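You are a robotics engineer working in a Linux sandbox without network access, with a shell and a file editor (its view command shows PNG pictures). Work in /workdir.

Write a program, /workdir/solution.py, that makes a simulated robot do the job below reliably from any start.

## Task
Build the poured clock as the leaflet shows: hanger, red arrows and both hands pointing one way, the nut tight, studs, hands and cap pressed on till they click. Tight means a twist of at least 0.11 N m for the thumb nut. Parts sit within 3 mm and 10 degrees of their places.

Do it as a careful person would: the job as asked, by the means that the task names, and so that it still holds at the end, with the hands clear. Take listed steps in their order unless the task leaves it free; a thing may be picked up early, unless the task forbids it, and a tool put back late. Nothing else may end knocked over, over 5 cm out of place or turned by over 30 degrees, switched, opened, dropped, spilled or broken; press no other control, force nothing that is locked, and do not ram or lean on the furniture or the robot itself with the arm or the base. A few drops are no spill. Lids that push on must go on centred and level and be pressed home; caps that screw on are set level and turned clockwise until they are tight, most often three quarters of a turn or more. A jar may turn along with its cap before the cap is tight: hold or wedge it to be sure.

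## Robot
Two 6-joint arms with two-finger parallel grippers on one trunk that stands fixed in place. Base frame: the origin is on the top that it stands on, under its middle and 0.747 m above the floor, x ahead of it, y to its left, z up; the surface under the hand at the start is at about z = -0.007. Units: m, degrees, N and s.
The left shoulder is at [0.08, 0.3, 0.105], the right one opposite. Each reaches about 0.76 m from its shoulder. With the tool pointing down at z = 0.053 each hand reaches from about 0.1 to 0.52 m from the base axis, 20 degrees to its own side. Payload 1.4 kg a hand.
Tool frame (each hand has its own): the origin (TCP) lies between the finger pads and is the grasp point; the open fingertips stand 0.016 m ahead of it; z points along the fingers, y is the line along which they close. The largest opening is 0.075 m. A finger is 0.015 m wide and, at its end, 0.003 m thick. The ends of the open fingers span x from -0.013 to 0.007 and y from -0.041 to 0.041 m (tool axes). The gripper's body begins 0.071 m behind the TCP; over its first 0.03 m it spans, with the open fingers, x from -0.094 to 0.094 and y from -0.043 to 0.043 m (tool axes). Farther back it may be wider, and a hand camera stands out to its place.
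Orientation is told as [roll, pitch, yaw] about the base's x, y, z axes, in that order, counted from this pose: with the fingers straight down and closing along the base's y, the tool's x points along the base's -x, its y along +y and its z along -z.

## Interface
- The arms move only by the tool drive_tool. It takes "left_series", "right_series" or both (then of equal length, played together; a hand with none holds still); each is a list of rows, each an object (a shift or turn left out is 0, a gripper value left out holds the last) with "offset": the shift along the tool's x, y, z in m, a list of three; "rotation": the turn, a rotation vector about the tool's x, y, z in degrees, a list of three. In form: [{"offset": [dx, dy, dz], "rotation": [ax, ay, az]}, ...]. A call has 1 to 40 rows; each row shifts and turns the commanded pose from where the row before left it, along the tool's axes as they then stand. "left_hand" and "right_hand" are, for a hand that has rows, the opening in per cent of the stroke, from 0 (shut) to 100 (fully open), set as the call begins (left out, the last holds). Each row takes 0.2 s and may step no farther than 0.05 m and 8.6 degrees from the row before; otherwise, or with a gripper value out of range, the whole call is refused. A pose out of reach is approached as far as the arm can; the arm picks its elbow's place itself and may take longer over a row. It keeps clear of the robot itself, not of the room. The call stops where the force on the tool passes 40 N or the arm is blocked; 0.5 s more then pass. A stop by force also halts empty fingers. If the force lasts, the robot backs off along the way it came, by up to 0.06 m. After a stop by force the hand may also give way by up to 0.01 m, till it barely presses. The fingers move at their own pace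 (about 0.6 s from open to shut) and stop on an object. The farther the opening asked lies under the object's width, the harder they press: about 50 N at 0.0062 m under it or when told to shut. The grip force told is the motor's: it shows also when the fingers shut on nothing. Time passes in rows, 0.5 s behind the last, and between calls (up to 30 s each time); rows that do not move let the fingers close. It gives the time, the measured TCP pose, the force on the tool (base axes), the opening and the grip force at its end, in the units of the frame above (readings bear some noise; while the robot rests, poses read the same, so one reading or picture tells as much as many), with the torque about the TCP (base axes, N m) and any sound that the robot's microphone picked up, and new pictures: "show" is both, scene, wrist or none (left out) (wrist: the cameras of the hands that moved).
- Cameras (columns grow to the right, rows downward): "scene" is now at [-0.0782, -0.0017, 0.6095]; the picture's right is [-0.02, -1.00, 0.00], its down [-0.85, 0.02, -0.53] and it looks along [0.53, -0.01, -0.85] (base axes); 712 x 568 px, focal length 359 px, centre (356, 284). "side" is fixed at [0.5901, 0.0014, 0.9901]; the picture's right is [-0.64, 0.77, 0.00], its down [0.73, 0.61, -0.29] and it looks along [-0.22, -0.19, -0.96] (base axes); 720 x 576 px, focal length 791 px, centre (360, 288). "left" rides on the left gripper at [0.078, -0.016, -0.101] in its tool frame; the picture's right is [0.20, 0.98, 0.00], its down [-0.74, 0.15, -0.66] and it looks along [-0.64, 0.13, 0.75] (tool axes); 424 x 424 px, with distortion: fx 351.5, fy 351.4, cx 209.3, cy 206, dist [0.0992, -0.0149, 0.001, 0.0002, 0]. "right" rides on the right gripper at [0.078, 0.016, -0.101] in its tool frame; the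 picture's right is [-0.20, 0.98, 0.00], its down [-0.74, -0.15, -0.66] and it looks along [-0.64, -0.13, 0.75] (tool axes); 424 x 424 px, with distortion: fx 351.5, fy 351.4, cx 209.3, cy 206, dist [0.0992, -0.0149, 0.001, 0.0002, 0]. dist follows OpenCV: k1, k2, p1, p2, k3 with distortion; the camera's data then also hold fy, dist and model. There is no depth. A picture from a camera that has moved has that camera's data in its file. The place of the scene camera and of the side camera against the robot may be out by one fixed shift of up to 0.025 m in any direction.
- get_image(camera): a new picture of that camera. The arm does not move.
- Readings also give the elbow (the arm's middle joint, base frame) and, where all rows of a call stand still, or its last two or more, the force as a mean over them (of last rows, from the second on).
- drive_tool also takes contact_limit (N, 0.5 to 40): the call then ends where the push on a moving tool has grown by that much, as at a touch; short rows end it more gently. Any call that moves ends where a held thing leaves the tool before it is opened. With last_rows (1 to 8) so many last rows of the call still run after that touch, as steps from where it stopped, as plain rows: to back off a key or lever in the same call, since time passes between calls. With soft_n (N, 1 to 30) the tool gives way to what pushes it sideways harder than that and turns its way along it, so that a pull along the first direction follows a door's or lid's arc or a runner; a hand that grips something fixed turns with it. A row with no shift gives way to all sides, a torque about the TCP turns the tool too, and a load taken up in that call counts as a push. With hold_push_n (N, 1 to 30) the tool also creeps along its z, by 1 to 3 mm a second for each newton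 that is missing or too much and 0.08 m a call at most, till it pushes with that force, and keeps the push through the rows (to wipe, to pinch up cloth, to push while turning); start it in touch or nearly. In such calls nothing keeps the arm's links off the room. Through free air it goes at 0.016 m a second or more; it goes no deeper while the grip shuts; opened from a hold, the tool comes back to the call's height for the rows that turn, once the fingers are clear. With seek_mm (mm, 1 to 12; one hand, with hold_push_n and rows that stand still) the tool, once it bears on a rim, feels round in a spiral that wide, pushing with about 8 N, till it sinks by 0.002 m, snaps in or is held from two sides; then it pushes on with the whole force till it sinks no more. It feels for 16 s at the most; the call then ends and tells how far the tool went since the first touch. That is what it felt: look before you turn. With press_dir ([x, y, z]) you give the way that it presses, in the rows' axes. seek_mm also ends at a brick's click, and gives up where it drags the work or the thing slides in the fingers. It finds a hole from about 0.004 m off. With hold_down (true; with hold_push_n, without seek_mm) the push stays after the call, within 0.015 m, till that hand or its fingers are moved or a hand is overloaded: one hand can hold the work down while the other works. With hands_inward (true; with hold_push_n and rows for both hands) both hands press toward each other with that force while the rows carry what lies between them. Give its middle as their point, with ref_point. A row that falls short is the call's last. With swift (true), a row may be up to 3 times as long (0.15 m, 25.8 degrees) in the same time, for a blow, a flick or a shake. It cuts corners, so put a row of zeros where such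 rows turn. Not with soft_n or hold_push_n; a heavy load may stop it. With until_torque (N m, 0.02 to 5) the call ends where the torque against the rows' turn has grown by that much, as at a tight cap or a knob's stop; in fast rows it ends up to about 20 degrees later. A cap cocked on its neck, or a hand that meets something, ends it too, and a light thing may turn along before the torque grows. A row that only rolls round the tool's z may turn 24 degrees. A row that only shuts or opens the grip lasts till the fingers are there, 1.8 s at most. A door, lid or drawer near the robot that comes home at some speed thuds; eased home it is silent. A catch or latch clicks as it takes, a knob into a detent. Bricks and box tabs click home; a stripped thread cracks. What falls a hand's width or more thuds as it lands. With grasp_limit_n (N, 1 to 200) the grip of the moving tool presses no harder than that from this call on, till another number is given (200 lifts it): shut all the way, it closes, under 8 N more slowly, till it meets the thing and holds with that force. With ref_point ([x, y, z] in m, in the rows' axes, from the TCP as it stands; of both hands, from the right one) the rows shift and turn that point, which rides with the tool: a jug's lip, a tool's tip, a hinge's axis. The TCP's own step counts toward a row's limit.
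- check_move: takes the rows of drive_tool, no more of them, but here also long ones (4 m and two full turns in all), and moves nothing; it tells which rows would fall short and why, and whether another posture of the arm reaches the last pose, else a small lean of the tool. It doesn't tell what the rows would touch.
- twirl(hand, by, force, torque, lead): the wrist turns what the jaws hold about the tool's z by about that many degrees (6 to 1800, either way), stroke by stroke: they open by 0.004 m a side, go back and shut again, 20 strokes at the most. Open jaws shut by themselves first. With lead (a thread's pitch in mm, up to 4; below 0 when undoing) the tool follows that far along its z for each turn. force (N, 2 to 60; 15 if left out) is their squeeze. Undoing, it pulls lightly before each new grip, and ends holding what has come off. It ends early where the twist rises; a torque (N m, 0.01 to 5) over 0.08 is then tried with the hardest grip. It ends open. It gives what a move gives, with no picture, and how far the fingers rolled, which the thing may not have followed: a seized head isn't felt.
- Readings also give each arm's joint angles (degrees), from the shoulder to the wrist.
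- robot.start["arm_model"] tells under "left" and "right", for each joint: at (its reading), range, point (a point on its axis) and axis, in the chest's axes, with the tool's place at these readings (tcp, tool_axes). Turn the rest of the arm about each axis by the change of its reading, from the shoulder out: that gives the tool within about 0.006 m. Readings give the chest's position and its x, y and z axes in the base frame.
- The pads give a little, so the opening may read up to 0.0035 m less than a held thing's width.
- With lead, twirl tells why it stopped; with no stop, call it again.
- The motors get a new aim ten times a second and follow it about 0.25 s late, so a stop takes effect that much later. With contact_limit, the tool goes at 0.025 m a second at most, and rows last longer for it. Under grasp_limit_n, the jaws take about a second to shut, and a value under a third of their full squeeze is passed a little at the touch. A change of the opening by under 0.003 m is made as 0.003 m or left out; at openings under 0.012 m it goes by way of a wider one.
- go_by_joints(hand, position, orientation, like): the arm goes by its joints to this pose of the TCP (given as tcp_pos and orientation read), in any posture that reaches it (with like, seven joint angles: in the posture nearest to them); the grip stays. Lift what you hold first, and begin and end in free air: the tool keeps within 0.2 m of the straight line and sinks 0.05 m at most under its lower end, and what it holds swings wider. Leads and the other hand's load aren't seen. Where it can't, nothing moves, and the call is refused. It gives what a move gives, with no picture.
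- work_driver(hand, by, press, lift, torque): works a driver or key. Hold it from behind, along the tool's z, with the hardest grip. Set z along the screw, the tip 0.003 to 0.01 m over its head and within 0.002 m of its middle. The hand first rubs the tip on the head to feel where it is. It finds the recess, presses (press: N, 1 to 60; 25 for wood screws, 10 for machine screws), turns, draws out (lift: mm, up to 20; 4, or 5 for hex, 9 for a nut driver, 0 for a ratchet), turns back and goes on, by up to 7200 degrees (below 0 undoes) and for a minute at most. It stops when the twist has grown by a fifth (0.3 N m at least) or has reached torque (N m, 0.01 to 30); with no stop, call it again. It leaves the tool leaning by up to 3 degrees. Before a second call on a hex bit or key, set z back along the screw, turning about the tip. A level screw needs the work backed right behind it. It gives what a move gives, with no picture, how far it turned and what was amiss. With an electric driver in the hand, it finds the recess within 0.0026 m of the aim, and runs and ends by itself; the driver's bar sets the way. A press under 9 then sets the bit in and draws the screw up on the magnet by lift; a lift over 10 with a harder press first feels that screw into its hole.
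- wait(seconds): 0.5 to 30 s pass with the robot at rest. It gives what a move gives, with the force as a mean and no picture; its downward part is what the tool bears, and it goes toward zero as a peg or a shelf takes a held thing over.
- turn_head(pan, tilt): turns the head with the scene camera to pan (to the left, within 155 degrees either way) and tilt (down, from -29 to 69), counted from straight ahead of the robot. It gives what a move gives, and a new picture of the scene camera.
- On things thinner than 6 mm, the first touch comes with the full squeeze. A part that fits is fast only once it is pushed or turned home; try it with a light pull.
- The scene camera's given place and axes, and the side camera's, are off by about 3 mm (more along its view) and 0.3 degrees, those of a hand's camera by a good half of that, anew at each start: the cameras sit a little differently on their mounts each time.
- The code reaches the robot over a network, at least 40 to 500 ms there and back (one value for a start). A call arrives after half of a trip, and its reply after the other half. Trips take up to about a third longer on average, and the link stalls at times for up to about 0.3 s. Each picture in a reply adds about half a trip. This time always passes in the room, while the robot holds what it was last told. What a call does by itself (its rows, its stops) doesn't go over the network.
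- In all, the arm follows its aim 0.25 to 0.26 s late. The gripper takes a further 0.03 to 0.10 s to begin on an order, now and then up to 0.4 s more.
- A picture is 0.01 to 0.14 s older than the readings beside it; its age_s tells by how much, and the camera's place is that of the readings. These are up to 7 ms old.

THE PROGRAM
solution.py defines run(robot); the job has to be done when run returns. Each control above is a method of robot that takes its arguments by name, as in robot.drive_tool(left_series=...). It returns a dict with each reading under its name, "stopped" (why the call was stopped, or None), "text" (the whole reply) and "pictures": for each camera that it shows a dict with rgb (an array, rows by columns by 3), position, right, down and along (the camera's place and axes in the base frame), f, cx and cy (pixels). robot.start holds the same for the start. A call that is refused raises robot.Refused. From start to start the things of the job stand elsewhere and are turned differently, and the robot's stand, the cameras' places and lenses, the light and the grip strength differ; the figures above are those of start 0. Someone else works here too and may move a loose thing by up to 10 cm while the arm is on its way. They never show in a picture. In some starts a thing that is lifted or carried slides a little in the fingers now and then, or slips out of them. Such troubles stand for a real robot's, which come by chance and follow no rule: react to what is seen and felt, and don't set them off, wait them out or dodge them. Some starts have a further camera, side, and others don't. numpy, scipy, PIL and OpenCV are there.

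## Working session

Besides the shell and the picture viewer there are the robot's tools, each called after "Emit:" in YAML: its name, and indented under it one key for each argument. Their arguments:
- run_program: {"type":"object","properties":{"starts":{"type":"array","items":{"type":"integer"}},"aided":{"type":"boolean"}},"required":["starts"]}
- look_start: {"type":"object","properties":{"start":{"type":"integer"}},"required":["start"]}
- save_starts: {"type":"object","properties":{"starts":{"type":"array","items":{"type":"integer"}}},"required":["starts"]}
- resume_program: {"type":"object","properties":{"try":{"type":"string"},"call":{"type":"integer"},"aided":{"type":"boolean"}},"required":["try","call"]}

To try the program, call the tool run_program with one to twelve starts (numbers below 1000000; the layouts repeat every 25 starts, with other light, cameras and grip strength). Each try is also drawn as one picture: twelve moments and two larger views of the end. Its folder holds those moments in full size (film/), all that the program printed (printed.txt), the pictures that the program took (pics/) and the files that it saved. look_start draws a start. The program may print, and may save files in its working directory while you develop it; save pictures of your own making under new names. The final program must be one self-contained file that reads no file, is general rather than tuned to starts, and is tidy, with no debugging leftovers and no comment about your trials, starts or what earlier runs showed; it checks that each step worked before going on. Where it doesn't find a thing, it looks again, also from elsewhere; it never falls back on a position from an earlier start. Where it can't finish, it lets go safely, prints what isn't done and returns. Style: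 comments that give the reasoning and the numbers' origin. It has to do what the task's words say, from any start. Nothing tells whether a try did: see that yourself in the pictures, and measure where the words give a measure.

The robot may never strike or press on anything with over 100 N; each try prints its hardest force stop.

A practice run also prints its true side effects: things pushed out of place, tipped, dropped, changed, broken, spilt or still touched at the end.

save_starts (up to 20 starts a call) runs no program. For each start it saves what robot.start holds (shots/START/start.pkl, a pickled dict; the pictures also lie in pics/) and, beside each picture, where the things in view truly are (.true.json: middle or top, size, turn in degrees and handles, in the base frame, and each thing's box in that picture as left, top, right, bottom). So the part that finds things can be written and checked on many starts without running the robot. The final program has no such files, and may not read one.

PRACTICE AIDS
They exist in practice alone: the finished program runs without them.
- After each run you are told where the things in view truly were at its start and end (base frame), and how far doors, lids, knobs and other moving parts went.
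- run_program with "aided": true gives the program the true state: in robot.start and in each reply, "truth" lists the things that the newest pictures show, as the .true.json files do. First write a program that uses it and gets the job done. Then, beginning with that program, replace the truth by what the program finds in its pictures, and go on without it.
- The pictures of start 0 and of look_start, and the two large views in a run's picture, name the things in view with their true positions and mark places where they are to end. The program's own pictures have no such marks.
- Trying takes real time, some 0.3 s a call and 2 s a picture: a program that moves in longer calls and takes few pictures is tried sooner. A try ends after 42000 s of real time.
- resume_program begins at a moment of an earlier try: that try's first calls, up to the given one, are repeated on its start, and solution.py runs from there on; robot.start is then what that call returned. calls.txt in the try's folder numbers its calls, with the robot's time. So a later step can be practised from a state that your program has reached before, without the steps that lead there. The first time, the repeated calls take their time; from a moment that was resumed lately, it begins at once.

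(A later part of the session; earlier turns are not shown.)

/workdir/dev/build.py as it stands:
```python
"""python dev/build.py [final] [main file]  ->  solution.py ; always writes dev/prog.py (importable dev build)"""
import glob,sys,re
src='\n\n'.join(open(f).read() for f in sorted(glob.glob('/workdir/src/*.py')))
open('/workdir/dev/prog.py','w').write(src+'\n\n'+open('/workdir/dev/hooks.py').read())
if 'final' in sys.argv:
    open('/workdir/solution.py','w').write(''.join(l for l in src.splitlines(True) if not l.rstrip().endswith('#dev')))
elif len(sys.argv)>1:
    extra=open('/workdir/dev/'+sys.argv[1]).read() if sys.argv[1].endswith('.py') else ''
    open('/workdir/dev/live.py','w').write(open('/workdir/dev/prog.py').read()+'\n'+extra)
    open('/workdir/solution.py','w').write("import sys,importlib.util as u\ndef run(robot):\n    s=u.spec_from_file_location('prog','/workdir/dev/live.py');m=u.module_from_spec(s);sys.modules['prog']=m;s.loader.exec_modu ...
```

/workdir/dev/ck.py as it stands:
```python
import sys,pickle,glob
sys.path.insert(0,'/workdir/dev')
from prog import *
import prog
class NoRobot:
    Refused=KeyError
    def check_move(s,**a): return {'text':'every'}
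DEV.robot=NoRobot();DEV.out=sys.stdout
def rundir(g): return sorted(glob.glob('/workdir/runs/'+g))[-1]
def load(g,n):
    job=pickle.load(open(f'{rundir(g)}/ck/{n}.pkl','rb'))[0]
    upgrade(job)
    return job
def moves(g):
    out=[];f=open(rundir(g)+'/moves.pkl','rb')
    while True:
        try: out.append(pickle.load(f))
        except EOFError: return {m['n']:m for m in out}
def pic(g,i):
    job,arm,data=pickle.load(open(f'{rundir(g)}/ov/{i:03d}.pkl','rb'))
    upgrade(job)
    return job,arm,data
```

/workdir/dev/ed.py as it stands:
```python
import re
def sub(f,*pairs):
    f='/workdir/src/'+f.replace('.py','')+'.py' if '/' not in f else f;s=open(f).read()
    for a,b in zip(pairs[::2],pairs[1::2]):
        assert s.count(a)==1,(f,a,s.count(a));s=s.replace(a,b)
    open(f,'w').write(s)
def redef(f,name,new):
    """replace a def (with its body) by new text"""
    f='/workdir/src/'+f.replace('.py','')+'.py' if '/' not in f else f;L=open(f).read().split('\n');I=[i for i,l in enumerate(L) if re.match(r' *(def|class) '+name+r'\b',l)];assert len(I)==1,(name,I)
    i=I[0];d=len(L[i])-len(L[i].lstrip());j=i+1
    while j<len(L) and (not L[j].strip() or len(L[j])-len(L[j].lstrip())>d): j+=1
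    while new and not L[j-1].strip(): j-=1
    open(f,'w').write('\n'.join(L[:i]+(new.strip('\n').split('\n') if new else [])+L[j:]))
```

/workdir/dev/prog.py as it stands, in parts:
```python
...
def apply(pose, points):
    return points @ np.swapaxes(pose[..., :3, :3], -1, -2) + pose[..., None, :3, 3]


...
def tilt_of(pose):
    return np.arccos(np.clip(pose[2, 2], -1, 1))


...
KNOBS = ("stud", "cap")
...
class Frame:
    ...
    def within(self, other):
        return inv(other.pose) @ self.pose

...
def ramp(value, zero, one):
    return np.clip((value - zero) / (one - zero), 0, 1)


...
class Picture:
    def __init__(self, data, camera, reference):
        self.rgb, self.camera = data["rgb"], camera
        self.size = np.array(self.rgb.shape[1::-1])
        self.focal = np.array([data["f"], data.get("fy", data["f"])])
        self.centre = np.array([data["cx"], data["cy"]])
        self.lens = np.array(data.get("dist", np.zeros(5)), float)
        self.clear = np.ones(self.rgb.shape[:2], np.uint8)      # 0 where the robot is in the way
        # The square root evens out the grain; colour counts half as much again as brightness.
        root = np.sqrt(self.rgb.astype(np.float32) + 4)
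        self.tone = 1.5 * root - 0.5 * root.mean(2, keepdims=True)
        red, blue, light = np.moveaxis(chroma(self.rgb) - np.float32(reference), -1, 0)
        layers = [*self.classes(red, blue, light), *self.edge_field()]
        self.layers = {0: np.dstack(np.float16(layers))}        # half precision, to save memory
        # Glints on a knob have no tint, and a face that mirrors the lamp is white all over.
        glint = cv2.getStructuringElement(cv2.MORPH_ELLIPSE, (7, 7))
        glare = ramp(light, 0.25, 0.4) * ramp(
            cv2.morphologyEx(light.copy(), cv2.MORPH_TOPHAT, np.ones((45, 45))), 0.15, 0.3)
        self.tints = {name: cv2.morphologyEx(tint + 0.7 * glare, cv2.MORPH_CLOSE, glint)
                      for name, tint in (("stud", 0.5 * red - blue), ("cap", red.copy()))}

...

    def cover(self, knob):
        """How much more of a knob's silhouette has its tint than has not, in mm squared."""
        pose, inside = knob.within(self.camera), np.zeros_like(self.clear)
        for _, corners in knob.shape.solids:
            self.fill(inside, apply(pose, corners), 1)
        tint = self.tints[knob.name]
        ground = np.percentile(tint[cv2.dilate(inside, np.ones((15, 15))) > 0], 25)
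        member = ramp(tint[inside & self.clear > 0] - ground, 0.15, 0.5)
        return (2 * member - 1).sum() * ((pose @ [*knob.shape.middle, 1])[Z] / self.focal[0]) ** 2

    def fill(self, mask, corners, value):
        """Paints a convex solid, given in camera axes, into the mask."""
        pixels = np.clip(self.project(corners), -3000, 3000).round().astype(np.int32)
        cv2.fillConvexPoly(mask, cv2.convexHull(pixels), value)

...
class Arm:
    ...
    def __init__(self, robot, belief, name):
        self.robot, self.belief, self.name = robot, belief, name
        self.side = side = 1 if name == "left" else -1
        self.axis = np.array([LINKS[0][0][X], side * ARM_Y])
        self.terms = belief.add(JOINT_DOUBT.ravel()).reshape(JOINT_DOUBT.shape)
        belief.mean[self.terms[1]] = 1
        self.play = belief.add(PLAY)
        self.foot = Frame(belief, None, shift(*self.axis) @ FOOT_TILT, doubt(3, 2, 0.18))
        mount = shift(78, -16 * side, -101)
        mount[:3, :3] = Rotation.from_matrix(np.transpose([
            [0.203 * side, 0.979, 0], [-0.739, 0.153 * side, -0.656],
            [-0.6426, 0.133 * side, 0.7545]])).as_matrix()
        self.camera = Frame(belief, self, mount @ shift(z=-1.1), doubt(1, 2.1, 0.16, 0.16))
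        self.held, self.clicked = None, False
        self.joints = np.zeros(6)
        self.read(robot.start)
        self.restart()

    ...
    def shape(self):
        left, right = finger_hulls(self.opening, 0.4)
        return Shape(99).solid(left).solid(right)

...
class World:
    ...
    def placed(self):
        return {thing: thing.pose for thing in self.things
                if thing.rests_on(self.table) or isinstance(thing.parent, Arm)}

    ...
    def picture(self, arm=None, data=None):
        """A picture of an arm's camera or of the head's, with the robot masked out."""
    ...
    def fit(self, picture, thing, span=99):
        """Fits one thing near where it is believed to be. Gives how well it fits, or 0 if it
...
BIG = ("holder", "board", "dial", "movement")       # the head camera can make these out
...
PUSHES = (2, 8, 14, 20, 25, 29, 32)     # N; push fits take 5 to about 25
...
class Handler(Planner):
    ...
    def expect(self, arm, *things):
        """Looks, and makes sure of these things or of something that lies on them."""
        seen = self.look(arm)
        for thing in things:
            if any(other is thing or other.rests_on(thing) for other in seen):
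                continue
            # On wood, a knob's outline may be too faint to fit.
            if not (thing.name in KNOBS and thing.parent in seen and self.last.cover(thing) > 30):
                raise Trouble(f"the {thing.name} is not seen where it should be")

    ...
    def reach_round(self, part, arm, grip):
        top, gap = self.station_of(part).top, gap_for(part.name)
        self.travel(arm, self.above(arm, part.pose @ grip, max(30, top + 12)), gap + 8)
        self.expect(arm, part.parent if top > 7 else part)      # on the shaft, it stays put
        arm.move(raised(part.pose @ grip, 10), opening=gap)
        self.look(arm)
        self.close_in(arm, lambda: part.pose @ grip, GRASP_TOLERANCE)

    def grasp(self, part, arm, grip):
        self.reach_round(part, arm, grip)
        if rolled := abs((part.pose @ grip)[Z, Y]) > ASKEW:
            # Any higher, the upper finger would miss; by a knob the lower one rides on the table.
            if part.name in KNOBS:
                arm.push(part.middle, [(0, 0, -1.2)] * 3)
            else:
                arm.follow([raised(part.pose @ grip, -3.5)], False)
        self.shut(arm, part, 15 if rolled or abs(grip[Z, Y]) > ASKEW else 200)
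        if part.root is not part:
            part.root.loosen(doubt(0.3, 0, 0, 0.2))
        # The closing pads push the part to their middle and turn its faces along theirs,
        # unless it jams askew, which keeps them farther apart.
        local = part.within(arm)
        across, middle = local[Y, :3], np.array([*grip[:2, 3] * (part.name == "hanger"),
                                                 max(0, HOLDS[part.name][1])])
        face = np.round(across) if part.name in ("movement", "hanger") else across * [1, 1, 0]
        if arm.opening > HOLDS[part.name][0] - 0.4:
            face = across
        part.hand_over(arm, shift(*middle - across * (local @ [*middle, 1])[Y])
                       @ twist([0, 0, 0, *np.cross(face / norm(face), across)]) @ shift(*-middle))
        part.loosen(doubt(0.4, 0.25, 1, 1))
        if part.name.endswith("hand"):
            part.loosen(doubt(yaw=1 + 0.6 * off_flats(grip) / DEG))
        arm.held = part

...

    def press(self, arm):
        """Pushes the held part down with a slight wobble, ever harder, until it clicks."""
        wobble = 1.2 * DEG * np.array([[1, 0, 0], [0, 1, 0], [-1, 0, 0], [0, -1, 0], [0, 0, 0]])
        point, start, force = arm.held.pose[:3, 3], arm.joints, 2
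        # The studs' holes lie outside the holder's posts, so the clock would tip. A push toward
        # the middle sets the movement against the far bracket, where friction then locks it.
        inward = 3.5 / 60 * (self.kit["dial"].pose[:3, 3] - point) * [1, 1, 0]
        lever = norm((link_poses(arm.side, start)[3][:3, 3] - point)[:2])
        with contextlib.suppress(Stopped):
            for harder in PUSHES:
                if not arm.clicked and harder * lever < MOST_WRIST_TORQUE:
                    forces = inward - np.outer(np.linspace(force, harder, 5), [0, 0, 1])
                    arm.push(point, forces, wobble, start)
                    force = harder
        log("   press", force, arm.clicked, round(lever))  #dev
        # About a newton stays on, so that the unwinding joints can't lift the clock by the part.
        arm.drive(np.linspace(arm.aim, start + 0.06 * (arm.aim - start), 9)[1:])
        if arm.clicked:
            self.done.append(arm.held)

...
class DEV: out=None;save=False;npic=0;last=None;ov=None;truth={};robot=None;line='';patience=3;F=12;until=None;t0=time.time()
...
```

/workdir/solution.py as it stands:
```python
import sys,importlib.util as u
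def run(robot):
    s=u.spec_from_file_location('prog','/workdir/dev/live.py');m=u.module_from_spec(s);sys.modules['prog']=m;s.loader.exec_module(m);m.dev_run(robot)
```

View /workdir/v/a.png

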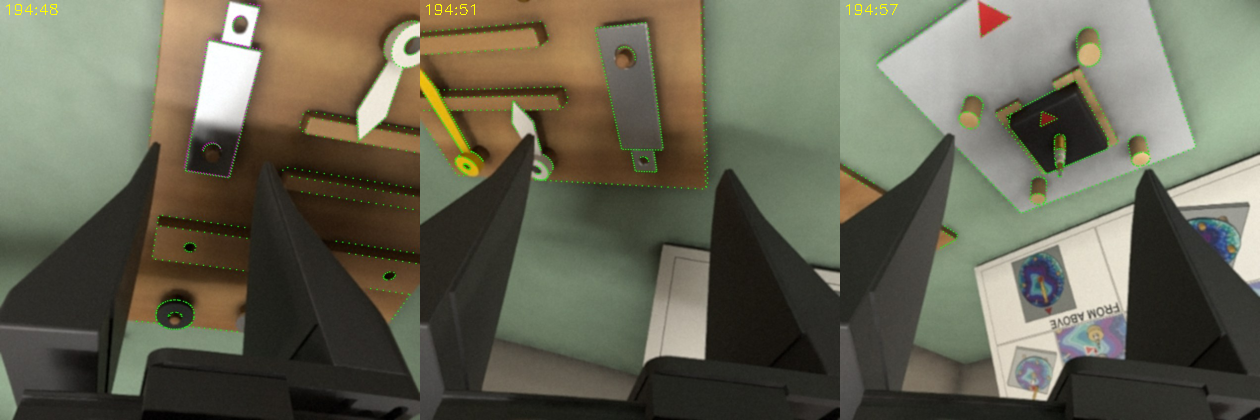

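```bash
cd /workdir/dev; ./E <<'X'
from ed import *
sub('d_vision','''    def cover(self, knob):
        """How much more of a knob's silhouette has its tint than has not, in mm squared."""
        pose, inside = knob.within(self.camera), np.zeros_like(self.clear)
        for _, corners in knob.shape.solids:
            self.fill(inside, apply(pose, corners), 1)
        tint = self.tints[knob.name]
''','''    def silhouette(self, thing):
        pose, inside = thing.within(self.camera), np.zeros_like(self.clear)
        for _, corners in thing.shape.solids:
            self.fill(inside, apply(pose, corners), 1)
        return inside

    def washed_out(self, thing):
        """Whether a third of the thing is white, as bare metal is where it mirrors the lamp."""
        bright = self.bright[self.silhouette(thing) & self.clear > 0]
        return bright.sum() > len(bright) / 3

    def cover(self, knob):
        """How much more of a knob's silhouette has its tint than has not, in mm squared."""
        pose, inside, tint = knob.within(self.camera), self.silhouette(knob), self.tints[knob.name]
''','''        glare = ramp(light, 0.25, 0.4) * ramp(
''','''        self.bright = ramp(light, 0.25, 0.4)
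        glare = self.bright * ramp(
''')
sub('j_handling','''            # On wood, a knob's outline may be too faint to fit.
            if not (thing.name in KNOBS and thing.parent in seen and self.last.cover(thing) > 30):
''','''            # On wood a knob's outline may be too faint to fit, and glare blurs any small part's.
            faint = thing.name in KNOBS and thing.parent in seen and self.last.cover(thing) > 30
            if not (faint or thing.name not in BIG and self.last.washed_out(thing)):
''','''    def press(self, arm):
''','''    def press(self, arm):
''','''        with contextlib.suppress(Stopped):
            for harder in PUSHES:
''','''        with contextlib.suppress(Stopped):
            # From about 20 N on, a knob may spring out from between the fingertips' corners.
            for harder in PUSHES[:2 if arm.by_corners else None]:
''','''        self.reach_round(part, arm, grip)
        if rolled :=''','''        self.reach_round(part, arm, grip)
        arm.by_corners = tilt_of(part.pose) > 0.7
        if rolled :=''')
sub('e_arm','''        self.held, self.clicked = None, False
''','''        self.held, self.clicked = None, False
        self.by_corners = False         # the held knob was lying, so only the very tips reach it
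''')
X
python build.py run; ./E <<'X'
from ck import *
DEV.out=None
import itertools
for i in (48,51,165,183,166,167,60,70,100,120):
    job,arm,d=pic('101_start194',i);p=job.picture(arm,d)
    print(i,[(t.name,round(float(p.bright[m].mean()),2)) for t in job.placed() if t.name not in BIG+('leaflet','puck') and (m:=p.silhouette(t)&p.clear>0).sum()>50])
X
grep -h -A16 "press 20 False" ../runs/099_start219/log.txt | cut -c1-150
```

```text
48 [('hanger', 0.59), ('rubber washer', 0.0), ('steel washer', 0.0), ('hour hand', 0.66)]
51 [('hanger', 0.0), ('hour hand', 0.37), ('minute hand', 0.0)]
165 [('stud', 0.0)]
183 [('stud', 0.0)]
166 [('hanger', 0.0), ('rubber washer', 0.0), ('steel washer', 0.0), ('thumb nut', 0.0)]
167 [('stud', 0.0)]
60 [('hanger', 0.65), ('rubber washer', 0.0), ('steel washer', 0.0), ('hour hand', 0.7)]
70 [('hanger', 0.42)]
100 []
120 [('steel washer', 0.0), ('thumb nut', 0.0), ('hour hand', 0.52), ('stud', 0.0)]
   press 20 False 186
  c653 l 8r at [320.6 146.4  50.9] lag [-1.2  1.4 -1.5] F [ 0. -0. -1.] op 10.4   {'heard': 'snap'}
  c654 l 3r at [319.4 146.5  49.8] lag [-2.4  1.5 -4.2] F [1. 0. 1.] op 24.5 {'left_hand': 33.333333333333336}  
  c657 l 7r at [319.2 146.7  86.4] lag [ 1.4 -0.9  2.9] F [ 1.  2. -1.] op 24.5   
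   p216:  dial(79 0.91 0.5 m0.7) thum(67 0.94 0.0 m1.3) thum(67 0.96 0.0 m0.9) stud(48 0.98 0.9 m0.6) move(46 0.80 0.5 m0.1) stud(36 1.00 0.8 m0.9) ho
   TRUE stud [332. 146.  39.] z [32. 46.] yaw 177.0 tilt 0 | est [331.4 144.5  38.5] yaw -11.4 tilt 0.1
== put stud call 658 real 1232s cpu 87s
  c660 l 11r at [271.1 296.7 388. ] lag [-0.8  0.7  0.2] F [-0.  1. -1.] op 24.5   
plan hour hand right lean 20 way 29 tip 0 cost 1.8 pick 0.3 1 stations
  c662 r 14r at [ 409.9 -185.3   64.6] lag [-1.4  0.9 -3. ] F [ 0.  0. -0.] op 34.6 {'right_hand': 45.333333333333336}  
   p217:  hour(106 0.95 0.4 m3.9) minu(95 0.97 0.9 m3.3) boar(63 0.97 0.9 m1.3)
  c664 r 3r at [ 409.5 -185.6   45.5] lag [-0.9 -0.1 -3.9] F [-0.  0.  0.] op 26.3 {'right_hand': 34.666666666666664}  
   p218:  minu(114 0.97 0.9 m0.5) hour(111 0.97 0.3 m1.2) boar(92 0.80 0.9 m1.6) boar(92 0.79 0.9 m0.4)
  c666 r 2r at [ 410.7 -185.6   34.1] lag [-2.3 -0.  -2.9] F [ 0. -0.  1.] op 26.3   
   p219:  minu(120 0.98 0.9 m1.0) hour(112 0.96 0.3 m0.6) boar(93 0.72 0.9 m1.2) boar(93 0.70 0.9 m0.6)
   miss [-0.73 -0.77  0.26]
  c668 r 3r at [ 410.1 -185.8   33.8] lag [-0.8  0.3  0.3] F [-1.  0. -0.] op 13.0 {'grasp_limit_n': 200, 'right_hand': 0.0}  
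```

Emit:
run_program:
  starts: [251,230,237,247,239,240,243,244,194,231,232,233]
  aided: true

```text
start 251: the program ran to its end; ended at 1222 s after 844 calls; force stops 0; side effects: none; picture: runs/102_start251/film.png
truly, at the start (base frame, m): clock holder middle [0.33, 0.126, 0.016], turned -28.0 degrees; clock movement middle [0.136, 0.09, 0.028], turned 42.0 degrees; steel hanger middle [0.27, -0.088, 0.018], turned -80.0 degrees; rubber washer middle [0.133, -0.111, 0.019], turned -170.0 degrees; poured dial middle [0.252, 0.389, 0.037], turned -116.0 degrees; steel washer middle [0.142, -0.161, 0.019], turned -170.0 degrees; thumb nut middle [0.15, -0.21, 0.022], turned -170.0 degrees; hour stud middle [0.448, -0.043, 0.007], turned 27.0 degrees; hour stud middle [0.345, -0.11, 0.006], turned -81.0 degrees; hour stud middle [0.153, 0.012, 0.007], turned -6.0 degrees; hour stud middle [0.233, -0.287, 0.007], turned -136.0 degrees; hour hand middle [0.299, -0.149, 0.021], turned 100.0 degrees; minute hand middle [0.293, -0.201, 0.021], turned 100.0 degrees; red cap middle [0.135, 0.195, 0.006], turned 170.0 degrees; wooden puck middle [0.252, 0.389, 0.017], turned -156.0 degrees; leaflet middle [0.568, 0.141, 0.132], turned -84.0 degrees
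truly, at the end (base frame, m): clock holder middle [0.33, 0.126, 0.016], turned -28.0 degrees; clock movement middle [0.324, 0.114, 0.04], turned -28.0 degrees; steel hanger middle [0.333, 0.136, 0.029], turned -23.0 degrees; rubber washer middle [0.324, 0.115, 0.031], turned -126.0 degrees; poured dial middle [0.324, 0.114, 0.035], turned -28.0 degrees; steel washer middle [0.324, 0.115, 0.039], turned -92.0 degrees; thumb nut middle [0.324, 0.114, 0.043], turned -18.0 degrees; hour stud middle [0.295, 0.061, 0.04], turned 70.0 degrees; hour stud middle [0.377, 0.086, 0.04], turned -45.0 degrees; hour stud middle [0.352, 0.168, 0.04], turned 46.0 degrees; hour stud middle [0.27, 0.143, 0.04], turned -33.0 degrees; hour hand middle [0.331, 0.129, 0.054], turned -27.0 degrees; minute hand middle [0.338, 0.141, 0.06], turned -28.0 degrees; red cap middle [0.324, 0.114, 0.07], turned 152.0 degrees; wooden puck middle [0.252, 0.388, 0.017], turned -156.0 degrees; parts board middle [0.227, -0.156, 0.012], turned -80.0 degrees
The clock is built.

start 230: the program ran to its end; ended at 963 s after 685 calls; force stops 0; side effects: none; picture: runs/102_start230/film.png
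truly, at the start (base frame, m): clock holder middle [0.343, 0.05, 0.016], turned 71.0 degrees; clock movement middle [0.141, 0.056, 0.028], turned -71.0 degrees; steel hanger middle [0.37, -0.14, 0.019], turned -80.0 degrees; rubber washer middle [0.233, -0.164, 0.019], turned -170.0 degrees; poured dial middle [0.355, 0.321, 0.037], turned -172.0 degrees; steel washer middle [0.242, -0.213, 0.019], turned -170.0 degrees; thumb nut middle [0.251, -0.263, 0.022], turned -170.0 degrees; hour stud middle [0.333, -0.221, 0.014], turned -79.0 degrees; hour stud middle [0.119, 0.138, 0.007], turned 83.0 degrees; hour stud middle [0.114, -0.037, 0.007], turned -140.0 degrees; hour stud middle [0.132, -0.107, 0.007], turned -28.0 degrees; hour hand middle [0.399, -0.201, 0.021], turned 100.0 degrees; minute hand middle [0.394, -0.252, 0.021], turned 100.0 degrees; red cap middle [0.061, -0.057, 0.006], turned 136.0 degrees; wooden puck middle [0.355, 0.321, 0.017], turned 148.0 degrees; parts board middle [0.328, -0.208, 0.012], turned -80.0 degrees
truly, at the end (base frame, m): clock holder middle [0.343, 0.05, 0.016], turned 71.0 degrees; clock movement middle [0.354, 0.046, 0.04], turned 71.0 degrees; steel hanger middle [0.331, 0.055, 0.029], turned 71.0 degrees; rubber washer middle [0.354, 0.046, 0.032], turned -155.0 degrees; poured dial middle [0.354, 0.047, 0.035], turned 69.0 degrees; steel washer middle [0.354, 0.046, 0.039], turned -146.0 degrees; thumb nut middle [0.354, 0.046, 0.044], turned -114.0 degrees; hour stud middle [0.298, 0.068, 0.04], turned 50.0 degrees; hour stud middle [0.376, 0.103, 0.04], turned 102.0 degrees; hour stud middle [0.41, 0.025, 0.04], turned -102.0 degrees; hour stud middle [0.332, -0.009, 0.04], turned -48.0 degrees; hour hand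 middle [0.338, 0.051, 0.054], turned 71.0 degrees; minute hand middle [0.325, 0.056, 0.061], turned 71.0 degrees; red cap middle [0.354, 0.046, 0.07], turned 107.0 degrees; wooden puck middle [0.354, 0.321, 0.017], turned 147.0 degrees; parts board middle [0.328, -0.208, 0.012], turned -80.0 degrees
The clock is built.

start 237: the program ran to its end; ended at 1078 s after 656 calls; force stops 0; side effects: none; picture: runs/102_start237/film.png
truly, at the start (base frame, m): clock holder middle [0.392, 0.01, 0.007], turned 80.0 degrees; clock movement middle [0.306, 0.207, 0.019], turned 134.0 degrees; steel hanger middle [0.38, -0.167, 0.009], turned -87.0 degrees; rubber washer middle [0.241, -0.173, 0.01], turned -177.0 degrees; poured dial middle [0.478, 0.298, 0.028], turned -124.0 degrees; steel washer middle [0.244, -0.223, 0.01], turned -177.0 degrees; thumb nut middle [0.246, -0.273, 0.013], turned -177.0 degrees; hour stud middle [0.351, -0.196, 0.005], turned -175.0 degrees; hour stud middle [0.243, -0.317, 0.006], turned 98.0 degrees; hour stud middle [0.49, -0.165, -0.002], turned -145.0 degrees; hour stud middle [0.159, -0.157, -0.002], turned 54.0 degrees; hour hand middle [0.401, -0.231, 0.012], turned 93.0 degrees; minute hand middle [0.389, -0.281, 0.012], turned 93.0 degrees; red cap middle [0.179, 0.087, -0.003], turned 135.0 degrees; wooden puck middle [0.478, 0.298, 0.008], turned -164.0 degrees; parts board middle [0.329, -0.229, 0.003], turned -87.0 degrees
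truly, at the end (base frame, m): clock holder middle [0.392, 0.01, 0.007], turned 80.0 degrees; clock movement middle [0.403, 0.007, 0.031], turned 80.0 degrees; steel hanger middle [0.38, 0.012, 0.02], turned 77.0 degrees; rubber washer middle [0.404, 0.007, 0.022], turned -175.0 degrees; poured dial middle [0.404, 0.007, 0.026], turned 76.0 degrees; steel washer middle [0.404, 0.007, 0.03], turned -147.0 degrees; thumb nut middle [0.403, 0.007, 0.034], turned -135.0 degrees; hour stud middle [0.418, 0.066, 0.031], turned -67.0 degrees; hour stud middle [0.462, -0.007, 0.031], turned 165.0 degrees; hour stud middle [0.39, -0.051, 0.031], turned -168.0 degrees; hour stud middle [0.346, 0.022, 0.031], turned 61.0 degrees; hour hand middle [0.387, 0.01, 0.045], turned 80.0 degrees; minute hand middle [0.374, 0.013, 0.051], turned 79.0 degrees; red cap middle [0.403, 0.007, 0.061], turned 54.0 degrees; parts board middle [0.329, -0.229, 0.003], turned -87.0 degrees; wooden puck middle [0.477, 0.298, 0.008], turned -164.0 degrees
The clock is built.

start 247: the program ran to its end; ended at 1063 s after 643 calls; force stops 0; side effects: none; picture: runs/102_start247/film.png
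truly, at the start (base frame, m): clock holder middle [0.422, -0.221, 0.013], turned -53.0 degrees; clock movement middle [0.252, -0.262, 0.025], turned 32.0 degrees; steel hanger middle [0.454, -0.423, 0.015], turned -28.0 degrees; rubber washer middle [0.389, -0.546, 0.016], turned -118.0 degrees; poured dial middle [0.209, -0.079, 0.034], turned -71.0 degrees; steel washer middle [0.434, -0.57, 0.015], turned -118.0 degrees; thumb nut middle [0.478, -0.593, 0.019], turned -118.0 degrees; hour stud middle [0.322, -0.347, 0.003], turned 0.0 degrees; hour stud middle [0.638, -0.579, 0.003], turned 174.0 degrees; hour stud middle [0.36, -0.484, 0.003], turned -15.0 degrees; hour hand middle [0.52, -0.438, 0.018], turned 152.0 degrees; minute hand middle [0.558, -0.474, 0.018], turned 152.0 degrees; parts board middle [0.482, -0.499, 0.009], turned -28.0 degrees
truly, at the end (base frame, m): clock holder middle [0.422, -0.221, 0.013], turned -53.0 degrees; clock movement middle [0.412, -0.228, 0.037], turned -52.0 degrees; steel hanger middle [0.431, -0.215, 0.026], turned -56.0 degrees; rubber washer middle [0.412, -0.228, 0.028], turned -62.0 degrees; poured dial middle [0.412, -0.228, 0.032], turned -57.0 degrees; thumb nut middle [0.412, -0.228, 0.04], turned -77.0 degrees; hour stud middle [0.361, -0.26, 0.037], turned 15.0 degrees; hour stud middle [0.379, -0.177, 0.037], turned -33.0 degrees; hour hand middle [0.425, -0.218, 0.051], turned -53.0 degrees; minute hand middle [0.436, -0.21, 0.057], turned -52.0 degrees; red cap middle [0.412, -0.228, 0.067], turned -175.0 degrees; wooden puck middle [0.209, -0.079, 0.014], turned -111.0 degrees
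The clock is built.

start 239: the program ran to its end; ended at 990 s after 680 calls; force stops 0; side effects: none; picture: runs/102_start239/film.png
truly, at the start (base frame, m): clock holder middle [0.269, 0.113, 0.009], turned 23.0 degrees; clock movement middle [0.102, 0.07, 0.021], turned 118.0 degrees; steel hanger middle [0.347, -0.124, 0.011], turned -94.0 degrees; rubber washer middle [0.208, -0.115, 0.012], turned 176.0 degrees; poured dial middle [0.262, 0.315, 0.03], turned -170.0 degrees; steel washer middle [0.205, -0.165, 0.011], turned 176.0 degrees; thumb nut middle [0.202, -0.215, 0.015], turned 176.0 degrees; hour stud middle [0.125, -0.248, -0.001], turned -57.0 degrees; hour stud middle [0.106, -0.061, -0.001], turned -60.0 degrees; hour stud middle [0.456, -0.123, -0.001], turned -143.0 degrees; hour stud middle [0.466, -0.031, -0.001], turned 3.0 degrees; hour hand middle [0.36, -0.19, 0.014], turned 86.0 degrees; minute hand middle [0.343, -0.239, 0.014], turned 86.0 degrees; wooden puck middle [0.262, 0.315, 0.01], turned 150.0 degrees; parts board middle [0.289, -0.18, 0.005], turned -94.0 degrees; leaflet middle [0.582, 0.08, 0.125], turned -87.0 degrees
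truly, at the end (base frame, m): clock holder middle [0.269, 0.113, 0.009], turned 23.0 degrees; clock movement middle [0.274, 0.101, 0.033], turned 23.0 degrees; steel hanger middle [0.265, 0.123, 0.022], turned 25.0 degrees; rubber washer middle [0.274, 0.101, 0.024], turned -150.0 degrees; poured dial middle [0.274, 0.1, 0.028], turned 23.0 degrees; steel washer middle [0.274, 0.101, 0.031], turned 158.0 degrees; thumb nut middle [0.274, 0.101, 0.036], turned -136.0 degrees; hour stud middle [0.329, 0.124, 0.033], turned -93.0 degrees; hour stud middle [0.25, 0.156, 0.033], turned 25.0 degrees; hour stud middle [0.298, 0.045, 0.033], turned -99.0 degrees; hour stud middle [0.219, 0.077, 0.033], turned 55.0 degrees; hour hand middle [0.268, 0.116, 0.047], turned 23.0 degrees; minute hand middle [0.262, 0.129, 0.053], turned 23.0 degrees; red cap middle [0.274, 0.101, 0.063], turned 36.0 degrees; wooden puck middle [0.263, 0.313, 0.01], turned 151.0 degrees; parts board middle [0.289, -0.18, 0.005], turned -94.0 degrees
The clock is built.

start 240: the program ran to its end; ended at 1296 s after 794 calls; force stops 0; side effects: none; picture: runs/102_start240/film.png
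truly, at the start (base frame, m): clock holder middle [0.455, -0.176, 0.013], turned -131.0 degrees; clock movement middle [0.313, -0.241, 0.025], turned -136.0 degrees; steel hanger middle [0.608, -0.267, 0.015], turned -38.0 degrees; rubber washer middle [0.522, -0.377, 0.016], turned -128.0 degrees; poured dial middle [0.26, 0.018, 0.034], turned -64.0 degrees; steel washer middle [0.562, -0.408, 0.015], turned -128.0 degrees; thumb nut middle [0.601, -0.438, 0.018], turned -128.0 degrees; hour stud middle [0.752, -0.44, 0.003], turned -51.0 degrees; hour stud middle [0.625, -0.486, 0.011], turned 173.0 degrees; hour stud middle [0.667, -0.493, 0.003], turned -32.0 degrees; hour hand middle [0.67, -0.293, 0.018], turned 142.0 degrees; minute hand middle [0.701, -0.335, 0.018], turned 142.0 degrees; red cap middle [0.187, -0.229, 0.002], turned -34.0 degrees; wooden puck middle [0.26, 0.018, 0.014], turned -104.0 degrees; leaflet middle [0.641, -0.028, 0.129], turned -39.0 degrees
truly, at the end (base frame, m): clock holder middle [0.455, -0.176, 0.013], turned -131.0 degrees; clock movement middle [0.445, -0.168, 0.037], turned -131.0 degrees; steel hanger middle [0.462, -0.186, 0.026], turned -134.0 degrees; rubber washer middle [0.445, -0.168, 0.028], turned -101.0 degrees; poured dial middle [0.445, -0.169, 0.032], turned -132.0 degrees; steel washer middle [0.445, -0.169, 0.035], turned -101.0 degrees; thumb nut middle [0.445, -0.168, 0.04], turned -104.0 degrees; hour stud middle [0.4, -0.129, 0.037], turned -152.0 degrees; hour stud middle [0.405, -0.213, 0.037], turned -148.0 degrees; hour stud middle [0.489, -0.209, 0.037], turned -15.0 degrees; hour hand middle [0.457, -0.179, 0.05], turned -131.0 degrees; minute hand middle [0.147, -0.128, -0.002], turned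 -29.0 degrees; red cap middle [0.187, -0.229, 0.002], turned -34.0 degrees
the right hand does not get to where it is sent
the right arm stopped: stopped in row 11 (right hand): the held thing left the tool; the commanded pose is now the measured one
the minute hand has left the fingers
the minute hand is not seen where it should be
the minute hand went down beside its place
Stopping: the minute hand could not be put in its place.
Not done: minute hand, cap

start 243: the program ran to its end; ended at 960 s after 657 calls; force stops 0; side effects: none; picture: runs/102_start243/film.png
truly, at the start (base frame, m): clock holder middle [0.444, 0.102, 0.012], turned 10.0 degrees; clock movement middle [0.164, 0.283, 0.024], turned -80.0 degrees; steel hanger middle [0.451, -0.132, 0.014], turned -106.0 degrees; rubber washer middle [0.318, -0.093, 0.015], turned 164.0 degrees; poured dial middle [0.391, 0.348, 0.033], turned -146.0 degrees; steel washer middle [0.304, -0.141, 0.014], turned 164.0 degrees; thumb nut middle [0.29, -0.189, 0.018], turned 164.0 degrees; hour stud middle [0.188, 0.141, 0.002], turned 160.0 degrees; hour stud middle [0.174, 0.021, 0.002], turned 164.0 degrees; hour stud middle [0.335, 0.043, 0.002], turned 47.0 degrees; hour stud middle [0.281, 0.045, 0.002], turned 83.0 degrees; hour hand middle [0.45, -0.199, 0.017], turned 74.0 degrees; minute hand middle [0.423, -0.243, 0.017], turned 74.0 degrees; red cap middle [0.313, 0.091, 0.002], turned -152.0 degrees; wooden puck middle [0.391, 0.348, 0.013], turned 174.0 degrees; parts board middle [0.383, -0.174, 0.008], turned -106.0 degrees
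truly, at the end (base frame, m): clock holder middle [0.444, 0.102, 0.012], turned 10.0 degrees; clock movement middle [0.446, 0.09, 0.036], turned 9.0 degrees; steel hanger middle [0.444, 0.114, 0.025], turned 8.0 degrees; rubber washer middle [0.447, 0.09, 0.027], turned -174.0 degrees; poured dial middle [0.446, 0.09, 0.031], turned 9.0 degrees; steel washer middle [0.446, 0.09, 0.034], turned -176.0 degrees; thumb nut middle [0.446, 0.09, 0.039], turned -170.0 degrees; hour stud middle [0.505, 0.099, 0.036], turned 179.0 degrees; hour stud middle [0.437, 0.149, 0.036], turned -148.0 degrees; hour stud middle [0.386, 0.081, 0.036], turned 53.0 degrees; hour stud middle [0.455, 0.031, 0.036], turned 91.0 degrees; hour hand middle [0.443, 0.106, 0.05], turned 11.0 degrees; minute hand middle [0.441, 0.12, 0.056], turned 10.0 degrees; red cap middle [0.446, 0.09, 0.066], turned 107.0 degrees; wooden puck middle [0.391, 0.348, 0.013], turned 174.0 degrees; parts board middle [0.383, -0.174, 0.008], turned -106.0 degrees
The clock is built.

start 244: the program ran to its end; ended at 964 s after 685 calls; force stops 0; side effects: none; picture: runs/102_start244/film.png
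truly, at the start (base frame, m): clock holder middle [0.317, 0.087, 0.011], turned 91.0 degrees; clock movement middle [0.119, 0.063, 0.023], turned 37.0 degrees; steel hanger middle [0.365, -0.125, 0.013], turned -80.0 degrees; rubber washer middle [0.228, -0.148, 0.014], turned -170.0 degrees; poured dial middle [0.28, 0.299, 0.032], turned -110.0 degrees; steel washer middle [0.236, -0.197, 0.013], turned -170.0 degrees; thumb nut middle [0.245, -0.246, 0.016], turned -170.0 degrees; hour stud middle [0.318, -0.171, 0.009], turned 156.0 degrees; hour stud middle [0.165, -0.02, 0.001], turned 99.0 degrees; hour stud middle [0.173, -0.119, 0.001], turned 9.0 degrees; hour stud middle [0.48, -0.233, 0.001], turned -128.0 degrees; hour hand middle [0.393, -0.186, 0.015], turned 100.0 degrees; minute hand middle [0.388, -0.237, 0.015], turned 100.0 degrees; red cap middle [0.119, 0.356, 0.0], turned 112.0 degrees; wooden puck middle [0.28, 0.299, 0.012], turned -150.0 degrees; parts board middle [0.322, -0.193, 0.007], turned -80.0 degrees
truly, at the end (base frame, m): clock holder middle [0.317, 0.087, 0.011], turned 91.0 degrees; clock movement middle [0.33, 0.088, 0.035], turned 91.0 degrees; steel hanger middle [0.307, 0.087, 0.024], turned 92.0 degrees; rubber washer middle [0.331, 0.088, 0.026], turned -161.0 degrees; poured dial middle [0.33, 0.087, 0.03], turned 89.0 degrees; steel washer middle [0.331, 0.087, 0.033], turned -144.0 degrees; thumb nut middle [0.33, 0.088, 0.038], turned -116.0 degrees; hour stud middle [0.329, 0.027, 0.035], turned -174.0 degrees; hour stud middle [0.332, 0.147, 0.035], turned 139.0 degrees; hour stud middle [0.27, 0.089, 0.035], turned 39.0 degrees; hour stud middle [0.39, 0.086, 0.035], turned -89.0 degrees; hour hand middle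 [0.314, 0.088, 0.048], turned 91.0 degrees; minute hand middle [0.3, 0.088, 0.055], turned 91.0 degrees; red cap middle [0.33, 0.088, 0.064], turned -171.0 degrees; wooden puck middle [0.28, 0.296, 0.012], turned -151.0 degrees; parts board middle [0.322, -0.193, 0.007], turned -80.0 degrees
The clock is built.

start 194: the program ran to its end; ended at 1557 s after 918 calls; force stops 0; side effects: none; picture: runs/102_start194/film.png
truly, at the start (base frame, m): clock holder middle [0.317, 0.087, 0.01], turned 91.0 degrees; clock movement middle [0.119, 0.063, 0.022], turned 37.0 degrees; steel hanger middle [0.365, -0.125, 0.012], turned -80.0 degrees; rubber washer middle [0.228, -0.148, 0.013], turned -170.0 degrees; poured dial middle [0.28, 0.299, 0.031], turned -110.0 degrees; steel washer middle [0.236, -0.197, 0.013], turned -170.0 degrees; thumb nut middle [0.245, -0.246, 0.016], turned -170.0 degrees; hour stud middle [0.318, -0.171, 0.009], turned 156.0 degrees; hour stud middle [0.165, -0.02, 0.001], turned 99.0 degrees; hour stud middle [0.173, -0.119, 0.001], turned 9.0 degrees; hour stud middle [0.48, -0.233, 0.001], turned -128.0 degrees; hour hand middle [0.393, -0.186, 0.015], turned 100.0 degrees; minute hand middle [0.388, -0.237, 0.015], turned 100.0 degrees; red cap middle [0.119, 0.356, 0.0], turned 112.0 degrees; wooden puck middle [0.28, 0.299, 0.011], turned -150.0 degrees; parts board middle [0.322, -0.193, 0.006], turned -80.0 degrees
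truly, at the end (base frame, m): clock holder middle [0.317, 0.087, 0.01], turned 91.0 degrees; clock movement middle [0.33, 0.087, 0.034], turned 91.0 degrees; steel hanger middle [0.307, 0.086, 0.023], turned 92.0 degrees; rubber washer middle [0.33, 0.087, 0.025], turned -142.0 degrees; poured dial middle [0.331, 0.087, 0.029], turned 90.0 degrees; steel washer middle [0.331, 0.087, 0.033], turned -143.0 degrees; thumb nut middle [0.33, 0.087, 0.037], turned -125.0 degrees; hour stud middle [0.318, -0.171, 0.009], turned 156.0 degrees; hour stud middle [0.271, 0.086, 0.034], turned 130.0 degrees; hour stud middle [0.173, -0.119, 0.001], turned 9.0 degrees; hour stud middle [0.365, 0.031, 0.012], turned 9.0 degrees; hour hand middle [0.393, -0.186, 0.015], turned 100.0 degrees; minute hand middle [0.388, -0.237, 0.015], turned 100.0 degrees; red cap middle [0.119, 0.356, 0.0], turned 112.0 degrees; wooden puck middle [0.281, 0.298, 0.011], turned -150.0 degrees; parts board middle [0.322, -0.193, 0.006], turned -80.0 degrees
the right arm stopped: stopped in row 11 (right hand): the held thing left the tool; the commanded pose is now the measured one
the stud has left the fingers
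the stud is nowhere to be seen
the stud is nowhere to be seen
the stud is nowhere to be seen
Stopping: the stud could not be put in its place.
Not done: stud, stud, stud, hour hand, minute hand, cap

start 231: the program ran to its end; ended at 1089 s after 599 calls; force stops 0; side effects: none; picture: runs/102_start231/film.png
truly, at the start (base frame, m): clock holder middle [0.374, -0.222, 0.01], turned -104.0 degrees; clock movement middle [0.147, -0.108, 0.022], turned -165.0 degrees; steel hanger middle [0.361, -0.406, 0.012], turned -86.0 degrees; rubber washer middle [0.222, -0.416, 0.013], turned -176.0 degrees; poured dial middle [0.411, 0.094, 0.031], turned -151.0 degrees; steel washer middle [0.226, -0.465, 0.012], turned -176.0 degrees; thumb nut middle [0.229, -0.515, 0.015], turned -176.0 degrees; hour stud middle [0.476, -0.092, 0.0], turned 31.0 degrees; hour stud middle [0.501, -0.398, 0.0], turned -65.0 degrees; hour stud middle [0.153, -0.184, 0.0], turned 38.0 degrees; hour stud middle [0.262, -0.468, 0.008], turned 173.0 degrees; hour hand middle [0.383, -0.469, 0.014], turned 94.0 degrees; minute hand middle [0.373, -0.52, 0.014], turned 94.0 degrees; red cap middle [0.415, -0.076, -0.001], turned -137.0 degrees; parts board middle [0.311, -0.469, 0.006], turned -86.0 degrees
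truly, at the end (base frame, m): clock holder middle [0.374, -0.222, 0.01], turned -104.0 degrees; clock movement middle [0.362, -0.219, 0.034], turned -104.0 degrees; steel hanger middle [0.386, -0.225, 0.023], turned -105.0 degrees; rubber washer middle [0.362, -0.219, 0.025], turned -128.0 degrees; poured dial middle [0.363, -0.219, 0.029], turned -106.0 degrees; steel washer middle [0.362, -0.22, 0.032], turned -118.0 degrees; thumb nut middle [0.362, -0.219, 0.037], turned -122.0 degrees; hour stud middle [0.346, -0.276, 0.034], turned -4.0 degrees; hour stud middle [0.38, -0.161, 0.034], turned -32.0 degrees; hour stud middle [0.305, -0.202, 0.034], turned 42.0 degrees; hour stud middle [0.42, -0.236, 0.034], turned -162.0 degrees; hour hand middle [0.378, -0.223, 0.047], turned -104.0 degrees; minute hand middle [0.391, -0.226, 0.054], turned -104.0 degrees; red cap middle [0.362, -0.219, 0.063], turned -150.0 degrees; parts board middle [0.311, -0.469, 0.006], turned -86.0 degrees; wooden puck middle [0.411, 0.094, 0.011], turned 169.0 degrees
The clock is built.

start 232: the program ran to its end; ended at 948 s after 599 calls; force stops 0; side effects: none; picture: runs/102_start232/film.png
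truly, at the start (base frame, m): clock holder middle [0.385, 0.093, 0.007], turned 177.0 degrees; clock movement middle [0.193, 0.161, 0.019], turned -157.0 degrees; steel hanger middle [0.428, -0.094, 0.01], turned -87.0 degrees; rubber washer middle [0.289, -0.101, 0.01], turned -177.0 degrees; poured dial middle [0.327, 0.305, 0.028], turned -174.0 degrees; steel washer middle [0.291, -0.151, 0.01], turned -177.0 degrees; thumb nut middle [0.294, -0.201, 0.013], turned -177.0 degrees; hour stud middle [0.226, -0.054, -0.002], turned -33.0 degrees; hour stud middle [0.24, -0.168, -0.002], turned 3.0 degrees; hour stud middle [0.523, -0.048, -0.002], turned -26.0 degrees; hour stud middle [0.297, -0.282, -0.002], turned -30.0 degrees; hour hand middle [0.449, -0.158, 0.012], turned 93.0 degrees; minute hand middle [0.437, -0.209, 0.012], turned 93.0 degrees; red cap middle [0.193, -0.095, -0.003], turned -157.0 degrees; parts board middle [0.377, -0.157, 0.003], turned -87.0 degrees; leaflet middle [0.661, 0.186, 0.124], turned -92.0 degrees
truly, at the end (base frame, m): clock holder middle [0.385, 0.093, 0.007], turned 177.0 degrees; clock movement middle [0.385, 0.105, 0.031], turned 177.0 degrees; steel hanger middle [0.383, 0.082, 0.02], turned 172.0 degrees; rubber washer middle [0.385, 0.106, 0.023], turned -153.0 degrees; poured dial middle [0.385, 0.106, 0.026], turned 178.0 degrees; steel washer middle [0.385, 0.105, 0.03], turned -140.0 degrees; thumb nut middle [0.385, 0.105, 0.035], turned -162.0 degrees; hour stud middle [0.325, 0.108, 0.031], turned -7.0 degrees; hour stud middle [0.387, 0.166, 0.031], turned 51.0 degrees; hour stud middle [0.382, 0.046, 0.031], turned -10.0 degrees; hour stud middle [0.445, 0.103, 0.031], turned 8.0 degrees; hour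 hand middle [0.385, 0.089, 0.045], turned 179.0 degrees; minute hand middle [0.385, 0.075, 0.052], turned 179.0 degrees; red cap middle [0.385, 0.105, 0.061], turned -117.0 degrees; wooden puck middle [0.327, 0.305, 0.008], turned 146.0 degrees; parts board middle [0.377, -0.157, 0.003], turned -87.0 degrees
The clock is built.

start 233: the program ran to its end; ended at 1093 s after 612 calls; force stops 0; side effects: none; picture: runs/102_start233/film.png
truly, at the start (base frame, m): clock holder middle [0.405, 0.092, 0.006], turned 176.0 degrees; clock movement middle [0.23, 0.154, 0.019], turned 48.0 degrees; steel hanger middle [0.484, -0.106, 0.009], turned -91.0 degrees; rubber washer middle [0.345, -0.104, 0.01], turned 179.0 degrees; poured dial middle [0.446, 0.36, 0.028], turned -112.0 degrees; steel washer middle [0.344, -0.154, 0.009], turned 179.0 degrees; thumb nut middle [0.343, -0.204, 0.012], turned 179.0 degrees; hour stud middle [0.388, -0.297, -0.003], turned 80.0 degrees; hour stud middle [0.255, -0.199, -0.003], turned -146.0 degrees; hour stud middle [0.391, -0.264, -0.003], turned 133.0 degrees; hour stud middle [0.17, 0.034, -0.003], turned 35.0 degrees; hour hand middle [0.501, -0.172, 0.011], turned 89.0 degrees; minute hand middle [0.486, -0.222, 0.011], turned 89.0 degrees; red cap middle [0.416, -0.039, -0.004], turned -144.0 degrees; wooden puck middle [0.446, 0.36, 0.008], turned -152.0 degrees; parts board middle [0.429, -0.166, 0.003], turned -91.0 degrees
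truly, at the end (base frame, m): clock holder middle [0.405, 0.092, 0.006], turned 176.0 degrees; clock movement middle [0.405, 0.104, 0.031], turned 176.0 degrees; steel hanger middle [0.404, 0.08, 0.02], turned 176.0 degrees; rubber washer middle [0.405, 0.104, 0.022], turned -152.0 degrees; poured dial middle [0.405, 0.104, 0.026], turned 177.0 degrees; steel washer middle [0.405, 0.104, 0.029], turned -159.0 degrees; thumb nut middle [0.405, 0.104, 0.034], turned -165.0 degrees; hour stud middle [0.408, 0.164, 0.03], turned 136.0 degrees; hour stud middle [0.402, 0.044, 0.03], turned -119.0 degrees; hour stud middle [0.465, 0.101, 0.03], turned 130.0 degrees; hour stud middle [0.345, 0.107, 0.03], turned 72.0 degrees; hour hand middle [0.404, 0.088, 0.044], turned 176.0 degrees; minute hand middle [0.404, 0.074, 0.051], turned 177.0 degrees; red cap middle [0.405, 0.104, 0.06], turned -128.0 degrees; wooden puck middle [0.446, 0.36, 0.008], turned -152.0 degrees; parts board middle [0.429, -0.166, 0.003], turned -91.0 degrees
The clock is built.
```

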